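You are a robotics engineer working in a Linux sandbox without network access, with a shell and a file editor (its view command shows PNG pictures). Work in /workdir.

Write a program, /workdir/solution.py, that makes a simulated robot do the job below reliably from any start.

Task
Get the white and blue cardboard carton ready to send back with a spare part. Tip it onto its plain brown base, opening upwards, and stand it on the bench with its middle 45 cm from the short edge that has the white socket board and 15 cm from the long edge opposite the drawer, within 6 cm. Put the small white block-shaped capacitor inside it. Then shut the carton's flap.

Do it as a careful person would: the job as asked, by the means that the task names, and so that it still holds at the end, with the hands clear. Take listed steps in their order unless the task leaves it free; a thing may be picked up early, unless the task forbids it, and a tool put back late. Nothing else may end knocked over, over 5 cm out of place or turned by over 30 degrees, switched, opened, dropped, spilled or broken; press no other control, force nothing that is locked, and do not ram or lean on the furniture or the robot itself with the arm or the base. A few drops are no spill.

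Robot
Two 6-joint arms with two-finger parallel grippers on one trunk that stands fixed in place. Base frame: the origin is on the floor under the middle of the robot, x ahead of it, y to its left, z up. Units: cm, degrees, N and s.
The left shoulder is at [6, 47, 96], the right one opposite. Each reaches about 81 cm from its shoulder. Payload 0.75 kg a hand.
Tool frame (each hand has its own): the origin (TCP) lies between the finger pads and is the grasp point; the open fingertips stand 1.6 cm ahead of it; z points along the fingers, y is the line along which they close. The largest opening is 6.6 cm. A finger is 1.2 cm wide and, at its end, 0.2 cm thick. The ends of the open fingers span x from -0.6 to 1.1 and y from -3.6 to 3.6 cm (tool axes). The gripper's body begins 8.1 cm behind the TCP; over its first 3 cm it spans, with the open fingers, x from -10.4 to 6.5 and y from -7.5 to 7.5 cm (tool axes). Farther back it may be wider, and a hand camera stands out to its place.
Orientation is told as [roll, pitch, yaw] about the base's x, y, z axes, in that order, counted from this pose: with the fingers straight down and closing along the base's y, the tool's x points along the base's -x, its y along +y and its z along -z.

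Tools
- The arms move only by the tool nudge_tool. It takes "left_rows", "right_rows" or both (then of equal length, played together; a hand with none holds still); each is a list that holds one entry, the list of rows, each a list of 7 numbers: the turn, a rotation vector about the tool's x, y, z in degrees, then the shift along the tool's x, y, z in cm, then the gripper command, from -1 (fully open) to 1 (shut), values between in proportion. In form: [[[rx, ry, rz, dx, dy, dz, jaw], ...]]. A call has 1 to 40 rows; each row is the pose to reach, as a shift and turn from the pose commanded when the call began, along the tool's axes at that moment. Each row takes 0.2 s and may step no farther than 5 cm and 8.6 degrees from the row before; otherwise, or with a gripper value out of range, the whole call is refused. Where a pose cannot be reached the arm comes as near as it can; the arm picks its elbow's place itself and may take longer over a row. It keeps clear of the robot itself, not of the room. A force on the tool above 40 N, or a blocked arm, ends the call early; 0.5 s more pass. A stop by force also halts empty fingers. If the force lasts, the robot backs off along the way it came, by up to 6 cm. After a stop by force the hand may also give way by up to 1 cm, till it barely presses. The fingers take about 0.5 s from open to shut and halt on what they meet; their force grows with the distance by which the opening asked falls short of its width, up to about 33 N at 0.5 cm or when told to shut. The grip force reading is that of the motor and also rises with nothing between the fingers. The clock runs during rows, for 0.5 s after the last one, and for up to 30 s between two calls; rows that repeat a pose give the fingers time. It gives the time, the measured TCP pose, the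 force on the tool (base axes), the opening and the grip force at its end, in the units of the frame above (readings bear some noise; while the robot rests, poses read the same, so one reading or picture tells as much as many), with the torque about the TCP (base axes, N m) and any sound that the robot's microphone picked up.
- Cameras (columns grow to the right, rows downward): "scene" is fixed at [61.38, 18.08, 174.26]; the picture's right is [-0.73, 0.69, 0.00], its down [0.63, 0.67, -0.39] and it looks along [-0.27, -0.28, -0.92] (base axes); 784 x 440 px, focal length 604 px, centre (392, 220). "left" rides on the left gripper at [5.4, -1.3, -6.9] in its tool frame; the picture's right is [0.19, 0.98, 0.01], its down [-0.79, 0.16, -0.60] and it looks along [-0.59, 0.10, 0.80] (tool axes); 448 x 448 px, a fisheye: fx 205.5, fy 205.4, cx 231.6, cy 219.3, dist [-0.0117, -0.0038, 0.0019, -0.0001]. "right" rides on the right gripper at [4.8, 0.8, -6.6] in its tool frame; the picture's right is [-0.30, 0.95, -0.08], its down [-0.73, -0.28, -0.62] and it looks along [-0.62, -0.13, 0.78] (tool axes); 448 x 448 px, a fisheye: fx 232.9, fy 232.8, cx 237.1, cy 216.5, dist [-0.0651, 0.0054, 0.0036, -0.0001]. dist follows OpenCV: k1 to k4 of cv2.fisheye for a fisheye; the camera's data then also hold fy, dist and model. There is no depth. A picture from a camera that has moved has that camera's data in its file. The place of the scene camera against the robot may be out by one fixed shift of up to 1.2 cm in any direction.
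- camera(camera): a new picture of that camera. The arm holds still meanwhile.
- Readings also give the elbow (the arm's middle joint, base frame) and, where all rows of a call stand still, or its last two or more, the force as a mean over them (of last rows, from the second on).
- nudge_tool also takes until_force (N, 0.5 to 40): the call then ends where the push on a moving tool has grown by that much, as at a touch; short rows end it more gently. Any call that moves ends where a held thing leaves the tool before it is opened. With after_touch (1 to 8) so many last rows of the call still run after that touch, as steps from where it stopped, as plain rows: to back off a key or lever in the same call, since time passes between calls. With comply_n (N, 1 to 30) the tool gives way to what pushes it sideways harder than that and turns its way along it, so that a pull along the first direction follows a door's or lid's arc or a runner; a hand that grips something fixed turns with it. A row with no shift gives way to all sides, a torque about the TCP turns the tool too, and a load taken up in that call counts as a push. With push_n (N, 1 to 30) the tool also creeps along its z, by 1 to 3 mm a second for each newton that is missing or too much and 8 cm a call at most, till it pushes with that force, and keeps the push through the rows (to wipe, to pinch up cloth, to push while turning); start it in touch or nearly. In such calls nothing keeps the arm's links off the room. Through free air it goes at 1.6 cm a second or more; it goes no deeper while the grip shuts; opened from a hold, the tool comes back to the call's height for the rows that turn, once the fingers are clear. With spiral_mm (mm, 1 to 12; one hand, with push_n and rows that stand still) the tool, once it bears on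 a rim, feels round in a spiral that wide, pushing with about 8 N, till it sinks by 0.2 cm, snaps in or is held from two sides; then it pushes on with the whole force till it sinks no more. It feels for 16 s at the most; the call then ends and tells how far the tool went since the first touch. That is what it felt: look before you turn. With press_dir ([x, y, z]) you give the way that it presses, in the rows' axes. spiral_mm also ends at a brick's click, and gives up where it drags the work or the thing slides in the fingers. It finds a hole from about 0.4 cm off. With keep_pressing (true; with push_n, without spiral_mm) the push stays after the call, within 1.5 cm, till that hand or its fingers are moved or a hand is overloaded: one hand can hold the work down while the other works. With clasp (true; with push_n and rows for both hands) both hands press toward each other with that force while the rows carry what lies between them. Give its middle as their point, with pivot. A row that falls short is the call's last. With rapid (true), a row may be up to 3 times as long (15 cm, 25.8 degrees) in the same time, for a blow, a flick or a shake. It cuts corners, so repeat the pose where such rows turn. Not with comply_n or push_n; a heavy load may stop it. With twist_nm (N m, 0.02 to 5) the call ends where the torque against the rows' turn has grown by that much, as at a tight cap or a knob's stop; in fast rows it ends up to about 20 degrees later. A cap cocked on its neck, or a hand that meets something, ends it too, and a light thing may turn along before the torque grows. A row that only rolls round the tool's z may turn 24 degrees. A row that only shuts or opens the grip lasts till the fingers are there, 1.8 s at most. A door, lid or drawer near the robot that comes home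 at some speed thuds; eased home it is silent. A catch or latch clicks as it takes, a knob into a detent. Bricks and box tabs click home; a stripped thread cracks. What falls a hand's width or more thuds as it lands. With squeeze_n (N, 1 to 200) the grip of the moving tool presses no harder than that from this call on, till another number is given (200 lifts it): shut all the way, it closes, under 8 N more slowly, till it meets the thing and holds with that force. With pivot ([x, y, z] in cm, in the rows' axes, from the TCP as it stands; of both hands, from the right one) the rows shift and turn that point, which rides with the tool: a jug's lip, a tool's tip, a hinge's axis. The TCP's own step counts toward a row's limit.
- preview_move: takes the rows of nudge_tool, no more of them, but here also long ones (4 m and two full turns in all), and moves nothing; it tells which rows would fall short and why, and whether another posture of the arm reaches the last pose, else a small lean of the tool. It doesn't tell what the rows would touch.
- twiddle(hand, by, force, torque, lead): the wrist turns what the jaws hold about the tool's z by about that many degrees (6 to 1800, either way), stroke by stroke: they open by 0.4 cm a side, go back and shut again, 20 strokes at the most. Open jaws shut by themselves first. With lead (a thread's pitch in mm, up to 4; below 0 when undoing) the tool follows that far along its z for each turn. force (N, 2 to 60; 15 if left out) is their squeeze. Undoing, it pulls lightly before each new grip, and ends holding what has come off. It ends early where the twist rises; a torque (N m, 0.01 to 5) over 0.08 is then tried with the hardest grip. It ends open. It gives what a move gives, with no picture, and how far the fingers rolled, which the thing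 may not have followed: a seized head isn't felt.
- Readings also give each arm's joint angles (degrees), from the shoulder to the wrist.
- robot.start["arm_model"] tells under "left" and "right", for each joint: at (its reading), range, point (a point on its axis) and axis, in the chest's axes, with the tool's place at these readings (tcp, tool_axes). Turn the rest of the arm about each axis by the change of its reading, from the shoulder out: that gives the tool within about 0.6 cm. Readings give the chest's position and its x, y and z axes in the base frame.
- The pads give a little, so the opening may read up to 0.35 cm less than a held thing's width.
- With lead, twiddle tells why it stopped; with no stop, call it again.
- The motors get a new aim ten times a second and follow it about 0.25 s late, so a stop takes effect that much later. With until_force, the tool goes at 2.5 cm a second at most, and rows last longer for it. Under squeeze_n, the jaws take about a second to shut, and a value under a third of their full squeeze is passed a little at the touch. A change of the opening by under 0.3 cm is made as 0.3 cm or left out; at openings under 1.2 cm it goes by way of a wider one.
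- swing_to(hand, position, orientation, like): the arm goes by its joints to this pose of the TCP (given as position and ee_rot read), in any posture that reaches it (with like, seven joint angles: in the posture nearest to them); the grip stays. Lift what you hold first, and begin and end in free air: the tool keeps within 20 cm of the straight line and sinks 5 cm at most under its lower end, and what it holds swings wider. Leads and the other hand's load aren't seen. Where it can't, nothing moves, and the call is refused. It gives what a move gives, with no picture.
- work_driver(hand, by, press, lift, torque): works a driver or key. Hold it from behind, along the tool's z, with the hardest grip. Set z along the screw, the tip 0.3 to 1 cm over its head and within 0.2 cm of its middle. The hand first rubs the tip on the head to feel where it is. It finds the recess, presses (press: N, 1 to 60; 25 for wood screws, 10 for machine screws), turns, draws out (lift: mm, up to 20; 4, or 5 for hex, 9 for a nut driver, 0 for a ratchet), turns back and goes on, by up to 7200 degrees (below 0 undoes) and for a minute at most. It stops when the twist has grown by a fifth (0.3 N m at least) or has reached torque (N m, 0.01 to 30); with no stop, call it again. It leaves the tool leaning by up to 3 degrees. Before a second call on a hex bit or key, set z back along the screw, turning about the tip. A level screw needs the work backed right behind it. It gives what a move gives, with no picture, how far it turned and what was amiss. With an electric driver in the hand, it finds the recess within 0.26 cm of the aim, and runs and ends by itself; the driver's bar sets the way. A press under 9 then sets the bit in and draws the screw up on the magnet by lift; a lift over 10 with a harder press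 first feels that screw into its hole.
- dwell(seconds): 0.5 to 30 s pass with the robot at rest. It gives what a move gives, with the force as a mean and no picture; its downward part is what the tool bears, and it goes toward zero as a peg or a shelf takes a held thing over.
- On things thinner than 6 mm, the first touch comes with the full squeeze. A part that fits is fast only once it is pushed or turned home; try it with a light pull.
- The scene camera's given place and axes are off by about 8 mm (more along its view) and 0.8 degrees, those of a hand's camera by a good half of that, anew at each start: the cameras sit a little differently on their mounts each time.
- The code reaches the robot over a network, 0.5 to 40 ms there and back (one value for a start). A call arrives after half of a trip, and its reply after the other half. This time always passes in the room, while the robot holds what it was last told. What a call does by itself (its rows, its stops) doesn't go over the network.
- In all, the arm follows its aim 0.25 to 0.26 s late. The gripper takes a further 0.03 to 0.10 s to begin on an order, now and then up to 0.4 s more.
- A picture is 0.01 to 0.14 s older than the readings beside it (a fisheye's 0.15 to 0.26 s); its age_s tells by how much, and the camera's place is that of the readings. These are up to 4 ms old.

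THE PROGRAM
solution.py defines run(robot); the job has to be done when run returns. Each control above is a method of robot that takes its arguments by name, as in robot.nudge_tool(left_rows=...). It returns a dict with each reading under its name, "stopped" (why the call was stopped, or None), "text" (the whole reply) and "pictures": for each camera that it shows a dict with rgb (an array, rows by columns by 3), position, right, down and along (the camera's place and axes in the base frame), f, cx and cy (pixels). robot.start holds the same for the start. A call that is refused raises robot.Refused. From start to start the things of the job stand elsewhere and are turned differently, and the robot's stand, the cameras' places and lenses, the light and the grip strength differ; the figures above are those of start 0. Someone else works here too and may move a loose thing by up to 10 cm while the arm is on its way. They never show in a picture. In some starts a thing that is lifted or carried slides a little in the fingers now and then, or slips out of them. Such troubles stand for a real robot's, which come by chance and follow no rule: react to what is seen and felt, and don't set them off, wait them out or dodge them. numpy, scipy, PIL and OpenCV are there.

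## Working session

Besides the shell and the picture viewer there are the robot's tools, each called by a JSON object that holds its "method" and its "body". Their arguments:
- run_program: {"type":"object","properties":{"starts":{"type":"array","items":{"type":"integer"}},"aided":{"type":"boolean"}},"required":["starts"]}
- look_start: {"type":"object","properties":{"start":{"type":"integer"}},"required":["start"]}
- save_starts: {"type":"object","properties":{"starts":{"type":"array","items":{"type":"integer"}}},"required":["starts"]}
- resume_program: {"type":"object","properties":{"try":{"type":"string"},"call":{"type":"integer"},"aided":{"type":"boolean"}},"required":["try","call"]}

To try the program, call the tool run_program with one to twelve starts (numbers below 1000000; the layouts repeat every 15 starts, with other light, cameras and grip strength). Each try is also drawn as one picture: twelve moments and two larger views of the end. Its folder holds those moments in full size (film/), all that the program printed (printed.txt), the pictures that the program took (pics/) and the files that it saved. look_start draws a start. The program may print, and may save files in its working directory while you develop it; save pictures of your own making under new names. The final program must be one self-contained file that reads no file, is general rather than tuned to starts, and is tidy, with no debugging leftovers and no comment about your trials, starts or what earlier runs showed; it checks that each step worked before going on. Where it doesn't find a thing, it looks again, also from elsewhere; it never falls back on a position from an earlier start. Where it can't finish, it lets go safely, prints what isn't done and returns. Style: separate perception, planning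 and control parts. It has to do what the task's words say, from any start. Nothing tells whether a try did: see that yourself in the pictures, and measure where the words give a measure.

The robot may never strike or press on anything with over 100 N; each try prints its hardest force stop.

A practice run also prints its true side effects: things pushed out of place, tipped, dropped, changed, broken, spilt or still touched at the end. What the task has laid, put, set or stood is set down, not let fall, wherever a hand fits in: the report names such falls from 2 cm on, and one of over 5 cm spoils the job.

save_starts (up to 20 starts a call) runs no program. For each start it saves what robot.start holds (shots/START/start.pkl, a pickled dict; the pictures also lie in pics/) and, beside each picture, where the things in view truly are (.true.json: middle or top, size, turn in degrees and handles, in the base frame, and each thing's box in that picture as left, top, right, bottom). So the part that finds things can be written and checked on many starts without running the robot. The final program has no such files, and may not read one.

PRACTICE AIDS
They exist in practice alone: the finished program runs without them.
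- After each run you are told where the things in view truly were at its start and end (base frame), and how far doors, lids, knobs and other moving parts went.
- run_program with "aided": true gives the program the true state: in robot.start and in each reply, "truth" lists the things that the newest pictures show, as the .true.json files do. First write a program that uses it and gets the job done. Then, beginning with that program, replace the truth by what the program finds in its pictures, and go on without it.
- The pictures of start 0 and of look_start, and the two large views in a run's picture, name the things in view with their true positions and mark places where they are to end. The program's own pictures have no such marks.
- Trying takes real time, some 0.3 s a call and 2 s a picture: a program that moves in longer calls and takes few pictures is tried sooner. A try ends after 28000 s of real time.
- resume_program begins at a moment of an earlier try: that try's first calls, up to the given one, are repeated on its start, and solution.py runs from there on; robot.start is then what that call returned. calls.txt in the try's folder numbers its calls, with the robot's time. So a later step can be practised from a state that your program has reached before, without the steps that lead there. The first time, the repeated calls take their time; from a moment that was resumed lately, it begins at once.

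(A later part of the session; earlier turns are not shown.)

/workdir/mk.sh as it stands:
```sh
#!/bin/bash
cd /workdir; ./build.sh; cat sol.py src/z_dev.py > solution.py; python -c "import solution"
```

```bash
cd /workdir && cat src/f_control.py; cat src/z_dev.py src/z_extra.txt
```

```text
# ======================================================================================
# Control
# ======================================================================================

class Setback(Exception):
    """A step went wrong; a fresh look and another try may mend it."""


class Arm:
    """Moves one arm. Its methods take tool poses as the scene camera sees them."""

    MOST_ROWS, MOST_TURN = 40, 100.0        # in one call
    FAST, STEADY, SLOW = (3.3, 6.5), (1.5, 4.0), (0.8, 3.0)     # cm and degrees a row
    SHOULDER_DRAG = 1.0                     # degrees by which friction holds the shoulder back as it rises or sinks
    TOUCH_STEP = 0.3

    def __init__(self, robot, side):
        self.robot = robot
        self.side = side
        self.readings = robot.start
        self.command = self.read_pose
        self.jaw = -1.0
        self.drag = 0.0
        shoulder = (np.array(robot.start["chest position"])
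                    + np.array(robot.start["arm_model"][side]["point"][1]) @ np.array(robot.start["chest axes"]))
        self.model = ArmModel(side, shoulder, inverse(self.read_pose) @ camera_pose(robot.start["pictures"][side]))

    @property
    def read_pose(self):
        roll, pitch, yaw = self.readings[self.side + "_ee_rot"]
        return shift(self.readings[self.side + "_position"]) @ turn(Z, yaw) @ turn(Y, pitch) @ turn(X, roll) @ POINTING_DOWN

    @property
    def pose(self):
        return self.model.as_seen(self.read_pose)

    @property
    def posture(self):
        return self.model.posture(self.readings)

    @property
    def opening(self):
        return self.readings[self.side + "_width"]

    @property
    def is_loaded(self):
        return self.jaw == 1.0 and self.opening > 1.0

    @property
    def upward_force(self):
        return self.readings[self.side + "_force"][2]

    def balls(self):
        """Centres and radii of balls that fill the arm and the hand as they stand."""
        (links, link_radii), (hand, hand_radii) = self.model.arm_balls(self.posture), self.model.hand_balls(self.opening)
        return np.vstack([links, apply(self.pose, hand)]), np.r_[link_radii, hand_radii]

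    def _play(self, commands):
        while len(commands):
            rotation_vectors, offsets = difference(np.eye(4), inverse(self.command) @ commands[:self.MOST_ROWS])
            count = max(int(np.cumprod(norm(rotation_vectors) < self.MOST_TURN).sum()), 1)
            rows = np.column_stack([rotation_vectors, offsets, np.full(len(offsets), self.jaw)])[:count]
            try:
                self.readings = self.robot.nudge_tool(**{self.side + "_rows": [rows.tolist()]})
            except self.robot.Refused as refusal:
                raise Setback(f"a move was refused: {refusal}") from refusal
            self.command, commands = commands[count - 1], commands[count:]
            rotation_vector, offset = difference(self.read_pose, self.command)
            if self.readings["stopped"] or norm(offset) > 4.5 or norm(rotation_vector) > 12.0:
                self.command, self.drag = self.read_pose, 0.0
                raise Setback(self.readings["stopped"] or "the arm fell short of its aim")

    def _move(self, postures):
        """Plays postures that begin with the present command, with a lead that makes up for the shoulder's drag."""
        drags = [self.drag]
        for step in np.diff(postures[:, 1]):
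            drags.append(np.clip(drags[-1] + np.clip(8 * step, -0.8, 0.8), -self.SHOULDER_DRAG, self.SHOULDER_DRAG))
        postures[:, 1] += np.array(drags) - self.drag
        self.drag = drags[-1]
        self._play(self.model.tool_pose(np.vstack([postures[1:], postures[-1]])))

    def _paced(self, postures_at, pace):
        """Postures along a way from fraction 0 to 1, with the tool's steps no longer than the pace allows."""
        count = 2
        while count < 600:
            postures = postures_at(np.linspace(0.0, 1.0, count + 1)[:, None])
            poses = self.model.tool_pose(postures)
            rotation_vectors, offsets = difference(poses[:-1], poses[1:])
            excess = max(norm(offsets).max() / pace[0], norm(rotation_vectors).max() / pace[1])
            if excess <= 1.0:
                return postures[1:]
            count = max(count + 1, int(count * excess))
        raise Setback("the arm cannot follow that way smoothly")

    def swing(self, route, pace=FAST):
        """Goes through postures by turning the joints evenly."""
        route = [self.model.solve(self.command)[0], *(route + self.drag * np.eye(6)[1])]
        self._move(np.vstack([route[0]] + [self._paced(lambda fraction: a + (b - a) * fraction, pace)
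                                           for a, b in zip(route, route[1:]) if np.abs(b - a).max() > 0.01]))

    def glide(self, poses, pace=STEADY):
        """Goes through poses on straight lines. The commands lead by as much as the soft joints now trail."""
        def postures(aims):
            return self.model.solve(np.array([self.model.within_reach(aim) for aim in aims]))[0]

        lead = difference(self.read_pose, self.command)
        aims = [self.command] + [nudged(self.model.as_read(pose), *lead) for pose in poses]
        self._move(np.vstack([postures(aims[:1])] + [self._paced(lambda fraction: postures(blend(a, b, fraction)), pace)
                                                     for a, b in zip(aims, aims[1:])]))

    def settle(self, pose):
        """Works off what friction has left between the tool and the pose."""
        for _ in range(2):
            if norm(origin(pose) - origin(self.pose)) > 0.35:
                self.glide([pose], self.SLOW)

    def touch(self, pose, beyond, force=4.0):
        """Steps down to the pose, and at most `beyond` farther, till something bears that much more than friction."""
        self.glide([raised(pose, min(1.0, self.pose[2, 3] - pose[2, 3] - self.TOUCH_STEP))], self.SLOW)
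        friction = np.clip(self.upward_force, 4.0, 13.0)
        for _ in range(12):
            if self.upward_force > friction + force or self.pose[2, 3] < pose[2, 3] - beyond:
                break
            self.glide([raised(self.pose, -self.TOUCH_STEP)], self.SLOW)

    def grip(self, opening):
        jaw = 1.0 - 2.0 * min(opening / FULL_OPENING, 1.0)
        if jaw != self.jaw:
            self.jaw = jaw
            self._play(np.array([self.command] * 3))


# ---- development wrapper ----
import pickle as _pickle, sys as _sys, time as _time, os as _os, traceback as _tb
_sys.path.insert(0, '/workdir')
import dev as _dev
np.set_printoptions(precision=1, suppress=True, linewidth=220)
_LOG = []; _TH = {}; _Q = []
_say = print
def print(*a):
    with open('trace.txt', 'a') as f: _say(*a, file=f)
    if str(a[0])[0] != ' ' and str(a[0]) not in ('SURVEY', 'PLAN'): _say(*a)
def _true():
    if 'torch carton' in _TH and 'carton flap' in _TH:
        c, R, f = _dev.true_carton(_TH); return Carton(_dev.T(c, R), f)
class _Spy:
    def __init__(s, r):
        s.r = r; s.Refused = r.Refused; s.start = dict(r.start); s.n = 0
        if 'arm_model' not in s.start or 'left' not in s.start.get('pictures', {}):
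            s.start.update(r.dwell(seconds=.5)); s.start['arm_model'] = _dev.load(0)[0]['arm_model']
            s.start['pictures'] = {c: r.camera(camera=c)['pictures'][c] for c in ('left', 'right', 'scene')}
        _TH.update(_dev.things(s.start.get('truth', [])))
    def dwell(s, **k):
        s.n += 1; return s.r.dwell(**k)
    def camera(s, **k):
        s.n += 1; r = s.r.camera(**k); _TH.update(_dev.things(r.get('truth', []))); s.pic = r['pictures'][k['camera']]; return r
    def nudge_tool(s, **k):
        s.n += 1; l = s.r.nudge_tool(**k); d = 'left' if 'left_rows' in k else 'right'
        arm = _JOB.arms[d]; R = np.array(k[d + '_rows'][0]); _Q.append((s.n, d, arm.model.solve(arm.command @ shift(R[:, 3:6]) @ turn(R[:, :3]))[0], arm.model.posture(l), l['stopped']))
        who = [f.name for f in _tb.extract_stack() if not f.name.startswith('_') and f.name not in ('nudge_tool', 'w')][-2:]
        print(' ', s.n, '.'.join(who), d[0], len(k[d + '_rows'][0]), 't', l['time_s'], np.array(l[d + '_position']), 'F', np.round(l[d + '_force']), 'w', l[d + '_width'], (l['stopped'] or '').replace('the force on the tool changed by as much as was asked', 'TOUCH').split('; the comm')[0],
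              *[x for x in l['text'].split('\n') if not x.startswith(('left_', 'right_', 'chest', 'time_s', 'truth', 'stopped in', 'right joints', 'left joints'))])
        return l
def _wrap(owner, name, after):
    f = owner[name] if isinstance(owner, dict) else getattr(owner, name)
    def w(*a, **k):
        r = f(*a, **k); after(r, *a); return r
    owner.__setitem__(name, w) if isinstance(owner, dict) else setattr(owner, name, w)
def _cart(k):
    if k is None: return 'NONE'
    t = _true(); o = f'{k.centre} tilt {k.tilt:.1f} flap {k.flap:.1f}'
    if t is not None:
        a, b = difference(t.pose, k.pose); o += f' | true low {t.corners[:8, 2].min():.1f} tilt {t.tilt:.1f} flap {t.flap} err {a}{b}'
    return o
def _logview(v, eyes, arm=None, *a):
    arm = arm if isinstance(arm, Arm) else None; _AG.clear()
    _LOG.append(dict(pic=eyes.robot.pic, pose=v.pose.copy(), blind=v.blind > .1, th=dict(_TH), n=eyes.robot.n, who=[f.name for f in _tb.extract_stack()][-8:],
                     side=arm and arm.side, read=arm and arm.read_pose, tool=arm and arm.pose, opening=arm and arm.opening,
                     scene=_JOB.scene and (_JOB.scene.bench, _JOB.scene.carton.pose, _JOB.scene.carton.flap, _JOB.scene.capacitor)))
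_wrap(Eyes, 'scene_view', _logview); _wrap(Eyes, 'hand_view', _logview)
_AG = []
_wrap(globals(), 'agreement', lambda r, *a: _AG.append(r))
def _refit(r, e, arm, exp, *a):
    r = r[0]
    _LOG[-1]['expected'] = (exp.pose, exp.flap); _LOG[-1]['fit'] = r and (r.pose, r.flap, arm.pose)
    print('  refit', len(_LOG) - 1, np.round(np.array(_AG[-3:]).ravel() * 100), _cart(r), 'mis', *arm.model.misreading)
_wrap(Eyes, '_refit', _refit)
_wrap(Eyes, 'survey', lambda r, e, sc, *a: print('SURVEY', len(_LOG) - 1, _cart(sc.carton), 'bench %.1f miss %.1f' % (sc.height, sc.miss), 'cup', sc.clutter.cup, 'filled', sc.filled))
_wrap(globals(), 'affordable', lambda r, p, deed: print('PLAN', deed, p.model.side, '%.1f' % p.cost, 'z', p.path[-1][:3, 2]))
_wrap(globals(), 'plan_drop', lambda r, *a: print('  drop %.1f' % r.cost))
exec(open('/workdir/src/z_extra.txt').read())
_init = Job.__init__
def _jinit(s, r):
    global _JOB; _JOB = s; _init(s, r)
Job.__init__ = _jinit
_run = run
def run(robot):
    t = _time.time()
    try: _run(_Spy(robot))
    finally:
        _pickle.dump(_LOG, open('log.pkl', 'wb')); _pickle.dump(_Q, open('q.pkl', 'wb')); print('real', round(_time.time() - t))
def _cap(tag):
    def f(r, *a):
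        c = _TH.get('fan capacitor'); e = ''
        if c and _true() is not None:
            e = f"err {origin(r.pose) - c['centre'] - _JOB.scene.carton.centre + _true().centre} yaw {(np.degrees(np.arctan2(r.pose[1, 0], r.pose[0, 0])) - c['yaw'] + 180) % 360 - 180:.0f} tilt {c['tilt']}"
        print('  ' + tag, len(_LOG) - 1, '%.2f' % r.score, r.legible, origin(r.pose), r.pose[2, :3], e)
    return f
_wrap(globals(), 'find_capacitor', _cap('cap')); _wrap(globals(), 'gauge_capacitor', _cap('gauge'))
_wrap(globals(), 'pale_area_inside', lambda r, *a: print('  pale %.1f' % r))
_wrap(globals(), 'find_bench', lambda r, v, n: print('  bench', len(v), None if r is None else (origin(r), round(socket_board_share(v, r), 2))))
Job.MOST_STEPS = 12
```

```bash
cd /workdir && cat src/g_job.py
```

```text
# ======================================================================================
# Keeping track of the scene
# ======================================================================================

def nearness_residuals(pose, expected, degrees, centimetres):
    rotation_vector, offset = difference(expected, pose)
    return np.r_[rotation_vector / degrees, offset / centimetres]


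def flap_residual(carton, expected):
    return (carton.flap - expected.flap) / 8.0


class Eyes:
    """Takes pictures and brings the scene and the arms' misreadings up to date."""

    def __init__(self, robot, arms):
        self.robot = robot
        self.arms = arms

    def _picture(self, camera):
        return self.robot.camera(camera=camera)["pictures"][camera]

    def scene_view(self, focus=None):
        view = View(self._picture("scene"), focus)
        for arm in self.arms:
            view.hide_behind(*arm.balls(), 1.5)
        return view

    def hand_view(self, arm, focus=None):
        view = View(self._picture(arm.side), focus, arm.pose @ arm.model.camera_mount)
        view.hide_behind(*arm.balls(), 0.6)
        return view

    def _search_carton(self, view, height, height_doubt):
        """Looks for the carton in the scene view, and failing that through the hands' cameras."""
        carton = find_carton(view, height, height_doubt)
        for arm in self.arms:
            carton = carton or find_carton(self.hand_view(arm), height, height_doubt)
        if carton is None:
            raise Setback("the carton is not in sight")
        return carton

    def first_sight(self):
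        """A scene that holds just the carton, on a bench without edges."""
        carton = self._search_carton(self.scene_view(), USUAL_BENCH_HEIGHT, 0.7)
        bench = shift([-500.0, -500.0, carton.corners[:, 2].min()])
        return Scene(bench, Clutter(bench), carton)

    def survey(self, scene):
        """Finds everything anew while the arms are out of the way."""
        def prior(carton, _):
            return np.r_[nearness_residuals(carton.pose, scene.carton.pose, 3.0, 1.5),
                         flap_residual(carton, scene.carton), resting_residuals(carton, scene.height)]

        view = self.scene_view(scene.focus)
        carton, _ = fit_carton(scene.carton, [view], prior, (6, 5, 4, 3, 2, 2))
        match = agreement(view, carton)[0]
        if match < 0.95:
            found = self._search_carton(view, scene.height, 0.15) if match < 0.8 else find_carton(view, scene.height)
            if found and (match < 0.8 or agreement(view, found)[0] > match + 0.03):
                carton = found
        scene.carton = carton
        scene.clutter.update(view, carton)
        if not scene.filled:
            self.seek_capacitor(scene, view)

    def _refit(self, arm, expected, prior, focus):
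        """Fits the carton, and if the hand's camera sees it well also the hand's pose, to new pictures.
        Gives the carton, or None if it is not about where expected, and the views."""
        def residuals(carton, tool):
            tool = arm.pose if tool is None else tool
            return np.r_[prior(carton, tool), flap_residual(carton, expected), nearness_residuals(tool, arm.pose, 3.0, 1.2)]

        views = far, near = self.scene_view(focus), self.hand_view(arm, focus)
        near.hide(lambda rays: expected.trace(near.eye, rays)[1] < 3.0)        # too near for the lens
        correction = turn_onto_carton(near, expected)
        near.pose = correction @ near.pose
        windows = (8, 8, 6, 5, 4, 3, 2, 2)
        carton, tool = fit_carton(expected, views, residuals, windows, correction @ arm.pose)
        far_match, far_share = agreement(far, carton)
        rotation_vector, offset = difference(arm.read_pose, tool)
        if (agreement(near, carton)[0] > 0.8 and (far_match > 0.8 or far_share < 0.25)
                and norm(rotation_vector) < 16 and norm(offset) < 6):
            arm.model.misreading = rotation_vector, offset
            return carton, views
        near.pose = arm.pose @ arm.model.camera_mount
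        carton, _ = fit_carton(expected, [far], residuals, windows)
        far_match, far_share = agreement(far, carton)
        return (carton if far_match > 0.88 and far_share > 0.25 else None), views

    def check_carton(self, scene, arm):
        """Makes sure that the carton still rests where it was seen. Gives the views."""
        def prior(carton, _):
            return np.r_[nearness_residuals(carton.pose, before.pose, 2.0, 0.3), resting_residuals(carton, scene.height)]

        before = scene.carton
        carton, views = self._refit(arm, before, prior, scene.focus)
        scene.carton = carton or before
        if carton is None or norm(carton.centre - before.centre) > 1.5:
            raise Setback("the carton is not where it was seen")
        return views

    def check_hold(self, scene, arm, hold):
        """Makes sure that the carton hangs in the hand. Gives the tool's pose in the carton's frame."""
        def prior(carton, tool):
            return nearness_residuals(carton.pose @ hold, tool, 5.0, 0.6)

        carton, _ = self._refit(arm, Carton(arm.pose @ inverse(hold), scene.carton.flap), prior, scene.focus)
        if carton is None:
            raise Setback("the carton is not in the hand")
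        scene.carton = carton
        hold = inverse(carton.pose) @ arm.pose
        if apply(hold, FINGERTIP[None])[0, 2] > CARTON_HALF[2]:
            raise Setback("the carton has slid out of the fingers")
        return hold

    @staticmethod
    def seek_capacitor(scene, view):
        """Looks for the capacitor on the bench and, if it is not there, in the carton."""
        sighting = find_capacitor(view, scene.bench, scene.carton, scene.bench, (-4, -4), (72, 44))
        scene.capacitor = sighting.pose if sighting.score > CERTAIN_SCORE else None
        if scene.capacitor is None and view.distortion is not None and scene.carton.tilt < 10:
            scene.filled = pale_area_inside(view, scene.carton) > 2.5

    def check_capacitor(self, scene, arm):
        """Finds the capacitor from close by. Its size in the picture tells how high the hand truly is."""
        below = np.r_[origin(scene.capacitor)[:2], scene.height]
        view = self.hand_view(arm, below)
        sighting = find_capacitor(view, scene.bench, scene.carton, shift(below), (-8, -8), (8, 8))
        if sighting.score > 0.4:
            sighting = gauge_capacitor(view, sighting)
        if sighting.score < 0.75 or norm((origin(sighting.pose) - below)[:2]) > 4.0:
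            raise Setback("the capacitor is not where it was seen")
        error = apply(sighting.pose, box_corners(CAPACITOR_HALF))[:, 2].min() - scene.height
        scene.capacitor = raised(sighting.pose, -error)
        arm.model.misreading = difference(arm.read_pose, raised(arm.pose, -error))


# ======================================================================================
# The job
# ======================================================================================

def affordable(plan, deed):
    if plan.cost > AFFORDABLE:
        raise Setback(f"no safe way was found to {deed}")
    return plan


class Job:
    """Looks, does the first step that is still to be done, clears the hands and looks again."""

    MOST_STEPS = 20
    SHUT_FLAP = 4.0

    def __init__(self, robot):
        self.arms = {side: Arm(robot, side) for side in ("left", "right")}
        self.eyes = Eyes(robot, list(self.arms.values()))
        self.scene = None
        self.knows_bench = False
        self.trusts_scene_camera = True     # as to the capacitor
        self.put_back = None                # how to set down what a hand holds, if its step breaks off

    def do(self):
        """Gives a list of what could not be done."""
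        for steps_left in range(self.MOST_STEPS, -3, -1):
            try:
                self.clear_hands()
                if not self.knows_bench and steps_left > 0:
                    self.get_bearings()
                    continue
                if self.knows_bench:
                    self.eyes.survey(self.scene)
                if steps_left <= 0 or not self.undone():
                    break
                self.next_step()()
            except Setback as setback:
                print(f"Setback: {setback}.")
        return self.undone()

    def is_placed(self):
        scene = self.scene
        return self.knows_bench and scene.carton.tilt < 5.0 and scene.miss < (5.0 if scene.filled else 4.6)

    def undone(self):
        filled = self.knows_bench and self.scene.filled
        shut = self.knows_bench and self.scene.carton.flap < self.SHUT_FLAP
        return [lack for lack, done in (("the carton does not stand at its place", self.is_placed()),
                                        ("the capacitor is not in the carton", filled),
                                        ("the flap is not shut", shut)) if not done]

    def next_step(self):
        carton = self.scene.carton
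        if not self.is_placed():
            return self.slide_carton if carton.tilt < 5.0 and carton.flap < 50.0 else self.stand_carton
        if self.scene.filled:
            return self.shut_flap
        return self.fill_carton if carton.flap > WIDE_FLAP - 8.0 else self.widen_flap

    # ---- Moving about ----

    def models_near(self, point):
        return reaching([arm.model for arm in self.arms.values()], point)

    def clear_hands(self):
        if self.put_back:
            self.put_back()
            self.put_back = None
        self.park(self.arms.values())

    def park(self, arms):
        for arm in arms:
            if np.abs(arm.posture - arm.model.PARKED).max() > 12.0:
                self.go(arm, arm.model.PARKED)

    def go(self, arm, posture, loaded=False):
        route = posture[None]
        if self.scene:
            clear = plan_escape(self.scene, arm.model, arm.pose, arm.opening)
            if clear is not None:
                arm.glide([clear], arm.SLOW)
            route = plan_route(self.scene, arm.model, arm.posture, posture, arm.opening, loaded)
        arm.swing(route, arm.STEADY if loaded else arm.FAST)

    def travel(self, arm, pose, loaded=False):
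        self.park(other for other in self.arms.values() if other is not arm)
        model = arm.model
        posture = model.solve(model.within_reach(model.as_read(pose)))[0]
        self.go(arm, np.clip(posture, model.LOW, model.HIGH - 1), loaded)

    def hover_over(self, point, distance, slant_cost=1.0):
        """Brings a hand's camera to look at the point. Gives that arm."""
        plan = affordable(plan_look(self.scene, self.models_near(point), point, distance, slant_cost), "take a look")
        arm = self.arms[plan.model.side]
        self.travel(arm, plan.path[0])
        arm.grip(FULL_OPENING)
        return arm

    def approach_carton(self, plan, opening):
        """Brings the tool to the path's second pose, looking at the carton from the first two. Gives the arm."""
        scene, arm = self.scene, self.arms[plan.model.side]
        arm.grip(opening)
        self.travel(arm, scene.carton.pose @ plan.path[0])
        self.eyes.check_carton(scene, arm)
        arm.glide(scene.carton.pose @ plan.path[:2])
        self.eyes.check_carton(scene, arm)
        arm.settle(scene.carton.pose @ plan.path[1])
        return arm

    # ---- The steps ----

    def get_bearings(self):
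        """Finds the carton and the bench's edges; a hand looks round for what the scene camera misses."""
        self.scene = scene = self.eyes.first_sight()
        views = list(self.eyes.check_carton(scene, self.hover_over(scene.focus, 36.0)))
        bench = find_bench(views, scene.focus)
        for heading in range(0, 360, 90):
            if bench is not None and socket_board_share(views, bench) > 0.04:
                break
            aside = turn(Z, heading) @ (np.eye(4) if bench is None else bench @ turn(Z, 135.0))
            views.append(self.eyes.hand_view(self.hover_over(scene.focus + 14.0 * aside[:3, 0], 36.0), scene.focus))
            bench = find_bench(views, scene.focus)
        if bench is None:
            raise Setback("the bench's edges were not found")
        scene.bench, scene.clutter, self.knows_bench = bench, Clutter(bench), True
        scene.clutter.update(views[1], scene.carton)

    def stand_carton(self):
        scene = self.scene
        plan = affordable(plan_carry(scene, [arm.model for arm in self.arms.values()]), "carry the carton")
        arm, hold = self.approach_carton(plan, WALL_OPENING), plan.hold
        arm.glide(scene.carton.pose @ plan.path[2:], arm.SLOW)
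        self.eyes.check_carton(scene, arm)
        arm.settle(scene.carton.pose @ plan.path[-1])
        self.put_back = lambda: self.give_up_carton(arm, hold)
        arm.grip(0.0)
        pinched = Carton(arm.pose @ inverse(hold), scene.carton.flap)
        arm.glide(carry_path(scene, pinched, plan.target)[:1] @ hold, arm.SLOW)
        hold = self.eyes.check_hold(scene, arm, hold)
        arm.glide(carry_path(scene, scene.carton, plan.target) @ hold)
        hold = self.eyes.check_hold(scene, arm, hold)
        arm.glide([raised(plan.target, 1.8) @ hold], arm.SLOW)
        hold = self.eyes.check_hold(scene, arm, hold)
        self.set_carton_down(arm, hold, plan.target)
        self.put_back = None

    def set_carton_down(self, arm, hold, pose):
        arm.touch(pose @ hold, 1.0)
        arm.grip(WALL_OPENING)
        self.scene.carton = self.scene.lowered(replace(self.scene.carton, pose=arm.pose @ inverse(hold)))

    def give_up_carton(self, arm, hold):
        """Sets the carton down where it is, if the hand still has it."""
        scene = self.scene
        scene.carton = scene.lowered(replace(scene.carton, pose=arm.pose @ inverse(hold)))
        try:
            hold = self.eyes.check_hold(scene, arm, hold)
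            self.set_carton_down(arm, hold, scene.lowered(scene.carton).pose)
        except Setback:
            arm.grip(max(arm.opening, 1.5))

    def slide_carton(self):
        scene = self.scene
        plan = affordable(plan_push(scene, self.models_near(scene.focus)), "slide the carton to its place")
        arm = self.approach_carton(plan, 0.0)
        path = scene.carton.pose @ plan.path[2:]
        arm.glide(path, arm.SLOW)
        scene.carton = replace(scene.carton, pose=path[1] @ inverse(path[0]) @ scene.carton.pose)

    def widen_flap(self):
        scene = self.scene
        plan = affordable(plan_sweep(scene, self.models_near(scene.focus), WIDE_FLAP), "open the flap wider")
        arm = self.approach_carton(plan, 0.0)
        path = scene.carton.pose @ plan.path
        arm.glide(path[2:-1], arm.SLOW)
        scene.carton = replace(scene.carton, flap=WIDE_FLAP)
        arm.settle(path[-2])
        arm.glide(path[-1:])

    def fill_carton(self):
        scene = self.scene
        if scene.capacitor is None or not self.trusts_scene_camera:
            self.search_capacitor()
        if not scene.filled:
            self.lay_in(*self.take_capacitor())

    def search_capacitor(self):
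        """Looks over the bench, and into the carton, with a hand's camera."""
        scene = self.scene
        spots = [(spot, 27.0, 1.0) for spot in apply(scene.bench, GOAL + np.array([[-20, -3, 0], [10, 0, 0], [-10, 14, 0]]))]
        spots.insert(1, (scene.focus, 25.0, 6.0))
        for spot, distance, slant_cost in spots:
            _, view = self.eyes.check_carton(scene, self.hover_over(spot, distance, slant_cost))
            self.eyes.seek_capacitor(scene, view)
            if scene.filled or scene.capacitor is not None:
                return
        self.trusts_scene_camera = True
        raise Setback("the capacitor was not found")

    def take_capacitor(self):
        """Gives the arm that holds the capacitor and the capacitor's pose in its hand."""
        scene = self.scene
        pick = min((plan_pick(scene, model) for model in self.models_near(scene.focus)),
                   key=lambda option: option.cost + plan_drop(scene, option.model).cost)
        arm = self.arms[affordable(pick, "take the capacitor").model.side]
        self.travel(arm, scene.capacitor @ pick.path[0])
        arm.grip(pick.opening)
        self.trusts_scene_camera = False
        self.eyes.check_capacitor(scene, arm)
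        self.trusts_scene_camera = True
        pick = affordable(plan_pick(scene, arm.model, arm.pose), "take the capacitor")
        arm.grip(pick.opening)
        arm.glide(scene.capacitor @ pick.path[1:2])
        self.eyes.check_capacitor(scene, arm)
        _, above, down = scene.capacitor @ affordable(plan_pick(scene, arm.model, arm.pose), "take the capacitor").path
        arm.glide([above], arm.SLOW)
        arm.settle(above)
        arm.touch(down, 0.8)
        self.put_back = lambda: self.give_up_capacitor(arm, down)
        arm.grip(0.0)
        load, scene.capacitor = inverse(down) @ scene.capacitor, None
        arm.glide([raised(down, 4.0)], arm.SLOW)
        self.expect_load(arm)
        return arm, load

    @staticmethod
    def expect_load(arm):
        if not arm.is_loaded:
            raise Setback("the capacitor is not in the hand")

    def give_up_capacitor(self, arm, down):
        """Lays the capacitor back where it was taken, if the hand still has it."""
        if arm.is_loaded:
            self.travel(arm, raised(down, 4.0), loaded=True)
            arm.touch(down, 1.0)
        arm.grip(arm.opening + 2.0)

    def lay_in(self, arm, load):
        scene = self.scene
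        path = affordable(plan_drop(scene, arm.model, load, arm.opening), "reach into the carton").path
        self.travel(arm, scene.carton.pose @ path[0], loaded=True)
        self.eyes.check_carton(scene, arm)
        arm.settle(scene.carton.pose @ path[0])
        arm.glide(scene.carton.pose @ path[1:2], arm.SLOW)
        self.eyes.check_carton(scene, arm)
        self.expect_load(arm)
        arm.touch(scene.carton.pose @ path[2], 0.5)
        self.put_back = None
        arm.grip(arm.opening + RELEASE)
        arm.glide(scene.carton.pose @ path[1::-1], arm.SLOW)
        _, view = self.eyes.check_carton(scene, arm)
        scene.filled = pale_area_inside(view, scene.carton) > 2.5

    def shut_flap(self):
        scene = self.scene
        plan = affordable(plan_sweep(scene, self.models_near(scene.focus), 0.0), "shut the flap")
        arm = self.approach_carton(plan, 0.0)
        path = scene.carton.pose @ plan.path
        arm.glide(path[2:-2], arm.SLOW)
        scene.carton = replace(scene.carton, flap=0.0)
        arm.touch(path[-2], 1.2, force=6.0)
        arm.glide(path[-1:])
        self.eyes.check_carton(scene, arm)


def run(robot):
    undone = Job(robot).do()
    print("Not done: " + "; ".join(undone) + "." if undone else "The carton stands packed and shut at its place.")
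```

```bash
cd /workdir && ./mk.sh && cat dev.py show.py ed.py mont.py
```

```text
import pickle,json,glob,sys
import numpy as np,cv2
def load(s):
    st=pickle.load(open(f'/workdir/shots/{s}/start.pkl','rb'))
    th={}
    for c in ('scene','left','right'):
        for t in json.load(open(f'/workdir/shots/{s}/pics/000_{c}.true.json'))['things']:
            th.setdefault(t['name']+('_top' if 'top' in t else ''),t)
    return st,th
def things(l):
    return {t['name']+('_top' if 'top' in t else ''):t for t in l}
def true_carton(th):
    c=np.array(th['torch carton']['centre']); f=th['carton flap']
    ax=np.array(f['axis']); ax/=np.linalg.norm(ax)
    p=np.array(f['pivot'])-c; p-=ax*(p@ax); p/=np.linalg.norm(p)
    # local x: hinge->front, z up, y = z cross x ; axis=-y
    y=-ax; q=np.cross(y,p)
    pl=np.array([-5.0,0,3.5]);pl/=np.linalg.norm(pl); ql=np.cross([0,1,0],pl)
    R=np.c_[p,y,q]@np.c_[pl,[0,1,0],ql].T
    return c,R,f['now']
def true_bench(th):
    b=th.get('bench back strip_top')
    if b is None: return None
    a=np.radians(b['yaw']+180); u=np.array([np.cos(a),np.sin(a),0]); v=np.array([-u[1],u[0],0])
    return np.array(b['top'])-68*u-12.3*v,np.c_[u,v,[0,0,1]]
def proj(p,X):
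    d=(X-p['position'])@np.c_[p['right'],p['down'],p['along']]
    if p.get('model')=='fisheye':
        r=np.hypot(d[...,0],d[...,1]); t=np.arctan2(r,d[...,2]); k=p['dist']
        td=t*(1+k[0]*t**2+k[1]*t**4+k[2]*t**6+k[3]*t**8)
        return np.stack([p['cx']+p['f']*td*d[...,0]/r,p['cy']+p['fy']*td*d[...,1]/r],-1)
    return np.stack([p['cx']+p['f']*d[...,0]/d[...,2],p['cy']+p['f']*d[...,1]/d[...,2]],-1)
def draw_carton(S,view,carton,im,col=(0,0,255),k=1):
    pts=S.edge_points(carton);_,d=carton.trace(view.eye,S.unit(pts-view.eye))
    for q in view.project(pts[d>S.norm(pts-view.eye)-.2]): cv2.circle(im,tuple(np.round((q+.5)*k-.5).astype(int).tolist()),1 if k>1 else 0,col,-1)
def crop_carton(S,view,carton,size=256,span=32):
    k=3;im=cv2.resize(np.clip(view.colour[...,::-1]*180,0,255).astype(np.uint8),None,fx=k,fy=k,interpolation=cv2.INTER_CUBIC)
    draw_carton(S,view,carton,im,k=k)
    w=int(span*k*view.focal[0]/S.norm(carton.centre-view.eye))
    return cv2.resize(cv2.getRectSubPix(im,(w,w),tuple(map(float,view.project(carton.corners.mean(0))*k))),(size,size),interpolation=cv2.INTER_AREA)
def T(c,R):
    M=np.eye(4);M[:3,:3]=R;M[:3,3]=c;return M
def read_pose(l,side):
    from scipy.spatial.transform import Rotation as Rot
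    return T(l[side+'_position'],Rot.from_euler('xyz',l[side+'_ee_rot'],degrees=True).as_matrix()@np.diag([-1,1,-1]))
def shown(view,k=1):
    return cv2.resize(np.clip(view.colour[...,::-1]*180*(1-.5*view.blind[...,None])+view.blind[...,None]*[40,0,40],0,255).astype(np.uint8),None,fx=k,fy=k,interpolation=cv2.INTER_CUBIC)
def models(S,st):
    return {side:S.ArmModel(side,np.array([6,47 if side=='left' else -47,96.]),S.inverse(read_pose(st,side))@S.camera_pose(st['pictures'][side])) for side in('left','right')}
def scene_view(S,st,focus=None):
    v=S.View(st['pictures']['scene'],focus)
    for side,m in models(S,st).items():
        b,r=m.hand_balls(6.6);a,ra=m.arm_balls(m.posture(st))
        v.hide_behind(np.r_[S.apply(read_pose(st,side),b),a],np.r_[r,ra],2.)
    return v
_logs={}
def log(run):
    if run not in _logs:
        _logs.clear();_logs[run]=pickle.load(open(glob.glob(f'/workdir/runs/{run.replace("_","_start") if "start" not in run else run}/log.pkl')[0],'rb'))
    return _logs[run]
def log_view(S,e):
    v=S.View(e['pic'],e['scene'] and np.r_[e['scene'][1][:2,3],e['scene'][0][2,3]],e['pose'].copy());v.blind=e['blind'].astype(np.float32);return v
from dev import *
import sol as S
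from mont import mont
ims=[];lab=[]
for a in sys.argv[1:]:
    run,ks=a.split(':');L=log(run)
    for k in ks.split(','):
        raw=k.endswith('r');k=int(k.rstrip('r'));e=L[k];v=log_view(S,e);lab.append(f'{run}:{k}')
        f=e.get('fit') or e.get('expected') or (L[min(k+1,len(L)-1)].get('fit')) or L[min(k+1,len(L)-1)]['scene'][1:3];c=S.Carton(*f[:2])
        if e['side'] and e.get('fit'): v.pose=f[2]@S.inverse(e['tool'])@v.pose
        if raw: ims.append(np.ascontiguousarray(e['pic']['rgb'][...,::-1]))
        elif e['side']: im=shown(v,2);draw_carton(S,v,c,im,k=2);ims.append(im)
        else: ims.append(crop_carton(S,v,c,448,40))
mont(ims,'v/a.png',min(4,len(ims)),380,lab)
class F:
    def __init__(s,n):
        import glob
        s.p=glob.glob(f'/workdir/src/{n}_*.py')[0];s.s=open(s.p).read()
    def rep(s,a,b,n=1):
        assert s.s.count(a)==n,(s.s.count(a),a)
        s.s=s.s.replace(a,b);s.save();return s
    def between(s,a,b,new):
        i=s.s.index(a);j=s.s.index(b,i+1) if b else len(s.s)
        s.s=s.s[:i]+new+s.s[j:];s.save();return s
    def save(s): open(s.p,'w').write(s.s)
import sys,cv2,numpy as np
def mont(files,out,cols,w=None,labels=None):
    ims=[cv2.imread(f) if isinstance(f,str) else f for f in files]
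    if w: ims=[cv2.resize(i,(w,int(i.shape[0]*w/i.shape[1])),interpolation=cv2.INTER_AREA if w<i.shape[1] else cv2.INTER_CUBIC) for i in ims]
    H=max(i.shape[0] for i in ims);W=max(i.shape[1] for i in ims)
    rows=(len(ims)+cols-1)//cols
    o=np.zeros((rows*H,cols*W,3),np.uint8)
    for k,i in enumerate(ims):
        i=i.copy()
        if labels: cv2.putText(i,str(labels[k]),(5,20),0,0.6,(0,255,255),2)
        o[k//cols*H:k//cols*H+i.shape[0],k%cols*W:k%cols*W+i.shape[1]]=i
    cv2.imwrite(out,o)
if __name__=='__main__':
    mont(sys.argv[4:],sys.argv[1],int(sys.argv[2]),int(sys.argv[3]) or None,[f.split('/')[-1][:-4] for f in sys.argv[4:]])
```

{"method": "run_program", "body": {"starts": [9,14,0], "aided": true}}

```text
start 9: the program ran to its end; ended at 357 s after 197 calls; force stops 0; side effects: none; picture: runs/016_start9/film.png
truly, at the start (base frame, cm): torch carton middle [55.0, -2.3, 80.3], turned 136.0 degrees; bench back strip top [82.5, -31.4, 75.3], turned 136.0 degrees; fan capacitor middle [42.0, -5.6, 76.2], turned -169.0 degrees; torch carton top [52.6, 0.0, 80.3], turned 136.0 degrees; carton flap middle [61.3, -8.4, 76.8], turned to 74.8 degrees (shut 0.0, open 150.0); plastic cup middle [46.8, 10.2, 79.8], turned 118.0 degrees
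truly, at the end (base frame, cm): torch carton middle [66.3, -17.5, 78.7], turned 136.0 degrees; bench back strip top [82.5, -31.4, 75.3], turned 136.0 degrees; fan capacitor middle [67.1, -17.3, 76.3], turned -40.0 degrees; torch carton top [66.3, -17.5, 75.4], turned 136.0 degrees; carton flap middle [66.0, -17.2, 82.1], turned to -0.0 degrees (shut 0.0, open 150.0)
truly, parts that move: carton flap turns from 0 (shut) to 150 (open) degrees: 74.8 at the start, -0 to 116.4 on the way, -0 at the end; iron mains switch turns from -12 (shut) to 12 (open) degrees: -12 at the start, -12 to -12 on the way, -12 at the end
Setback: the carton is not where it was seen.
Setback: the carton is not in the hand.
The carton stands packed and shut at its place.
real 369

start 14: the program ran to its end; ended at 251 s after 138 calls; force stops 0; side effects: none; picture: runs/016_start14/film.png
truly, at the start (base frame, cm): torch carton middle [52.8, -7.1, 80.6], turned 122.0 degrees; bench back strip top [76.8, -39.6, 75.6], turned 130.0 degrees; fan capacitor middle [35.8, -6.4, 76.5], turned -74.0 degrees; torch carton top [51.0, -4.3, 80.6], turned 122.0 degrees; carton flap middle [57.5, -14.7, 75.8], turned to 89.6 degrees (shut 0.0, open 150.0); plastic cup middle [47.9, 7.0, 80.1], turned 88.0 degrees
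truly, at the end (base frame, cm): torch carton middle [63.0, -22.7, 79.0], turned 116.0 degrees; bench back strip top [76.8, -39.6, 75.6], turned 130.0 degrees; fan capacitor middle [63.1, -25.2, 76.7], turned 118.0 degrees; carton flap middle [62.8, -22.3, 82.5], turned to -0.0 degrees (shut 0.0, open 150.0)
truly, parts that move: carton flap turns from 0 (shut) to 150 (open) degrees: 89.6 at the start, -0 to 113.8 on the way, -0 at the end; iron mains switch turns from -12 (shut) to 12 (open) degrees: -12 at the start, -12 to -12 on the way, -12 at the end
The carton stands packed and shut at its place.
real 262

start 0: the program ran to its end; ended at 283 s after 156 calls; force stops 11, the hardest at 40 N; side effects: capacitor box is still touched; picture: runs/016_start0/film.png
truly, at the start (base frame, cm): torch carton middle [45.8, 5.2, 79.3], turned 141.0 degrees; bench back strip top [81.7, -27.6, 75.8], turned 141.0 degrees; fan capacitor middle [48.7, -10.8, 76.7], turned 112.0 degrees; torch carton top [45.8, 5.2, 76.0], turned 141.0 degrees; carton flap middle [49.0, 2.5, 88.2], turned to 81.7 degrees (shut 0.0, open 150.0); plastic cup middle [36.9, 12.2, 80.4], turned 176.0 degrees
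truly, at the end (base frame, cm): torch carton middle [64.6, -14.8, 79.3], turned 140.0 degrees; bench back strip top [81.7, -27.6, 75.8], turned 141.0 degrees; fan capacitor middle [59.0, -8.6, 84.1], turned 169.0 degrees; torch carton top [64.6, -14.8, 76.0], turned 140.0 degrees; carton flap middle [70.3, -19.5, 87.7], turned to 115.9 degrees (shut 0.0, open 150.0); insulating tape middle [65.5, 2.1, 76.8], turned 98.0 degrees; spirit pad tin middle [75.9, -4.7, 76.8], turned 104.0 degrees; fan rotor middle [67.2, 19.3, 77.5], turned -151.0 degrees; tape roll middle [85.4, 2.7, 78.1], turned 133.0 degrees; plastic cup middle [36.9, 12.2, 80.4], turned 176.0 degrees; red screwdriver middle [87.4, 21.4, 76.7], turned 56.0 degrees; iron mains switch middle [55.6, 35.4, 79.2], turned to -12.0 degrees (shut -12.0, open 12.0)
truly, parts that move: carton flap turns from 0 (shut) to 150 (open) degrees: 81.7 at the start, 81.7 to 115.9 on the way, 115.9 at the end; iron mains switch turns from -12 (shut) to 12 (open) degrees: -12 at the start, -12 to -12 on the way, -12 at the end
Setback: the capacitor is not where it was seen.
Setback: stopped in row 24 (right hand): the force on the tool passed its limit at 40 N (the readings are from after the stop); the commanded pose is now the measured one.
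Setback: stopped in row 3 (right hand): the force on the tool passed its limit at 40 N (the readings are from after the stop); the commanded pose is now the measured one.
Setback: stopped in row 3 (right hand): the force on the tool passed its limit at 40 N (the readings are from after the stop); the commanded pose is now the measured one.
Setback: stopped in row 4 (right hand): the force on the tool passed its limit at 40 N (the readings are from after the stop); the commanded pose is now the measured one.
Setback: stopped in row 24 (right hand): the force on the tool passed its limit at 40 N (the readings are from after the stop); the commanded pose is now the measured one.
Setback: stopped in row 3 (right hand): the force on the tool passed its limit at 40 N (the readings are from after the stop); the commanded pose is now the measured one.
Setback: stopped in row 4 (right hand): the force on the tool passed its limit at 40 N (the readings are from after the stop); the commanded pose is now the measured one.
Setback: stopped in row 25 (right hand): the force on the tool passed its limit at 40 N (the readings are from after the stop); the commanded pose is now the measured one.
Setback: stopped in row 4 (right hand): the force on the tool passed its limit at 40 N (the readings are from after the stop); the commanded pose is now the measured one.
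Setback: stopped in row 3 (right hand): the force on the tool passed its limit at 40 N (the readings are from after the stop); the commanded pose is now the measured one.
Setback: stopped in row 8 (right hand): the force on the tool passed its limit at 40 N (the readings are from after the stop); the commanded pose is now the measured one.
Not done: the capacitor is not in the carton; the flap is not shut.
real 286
```

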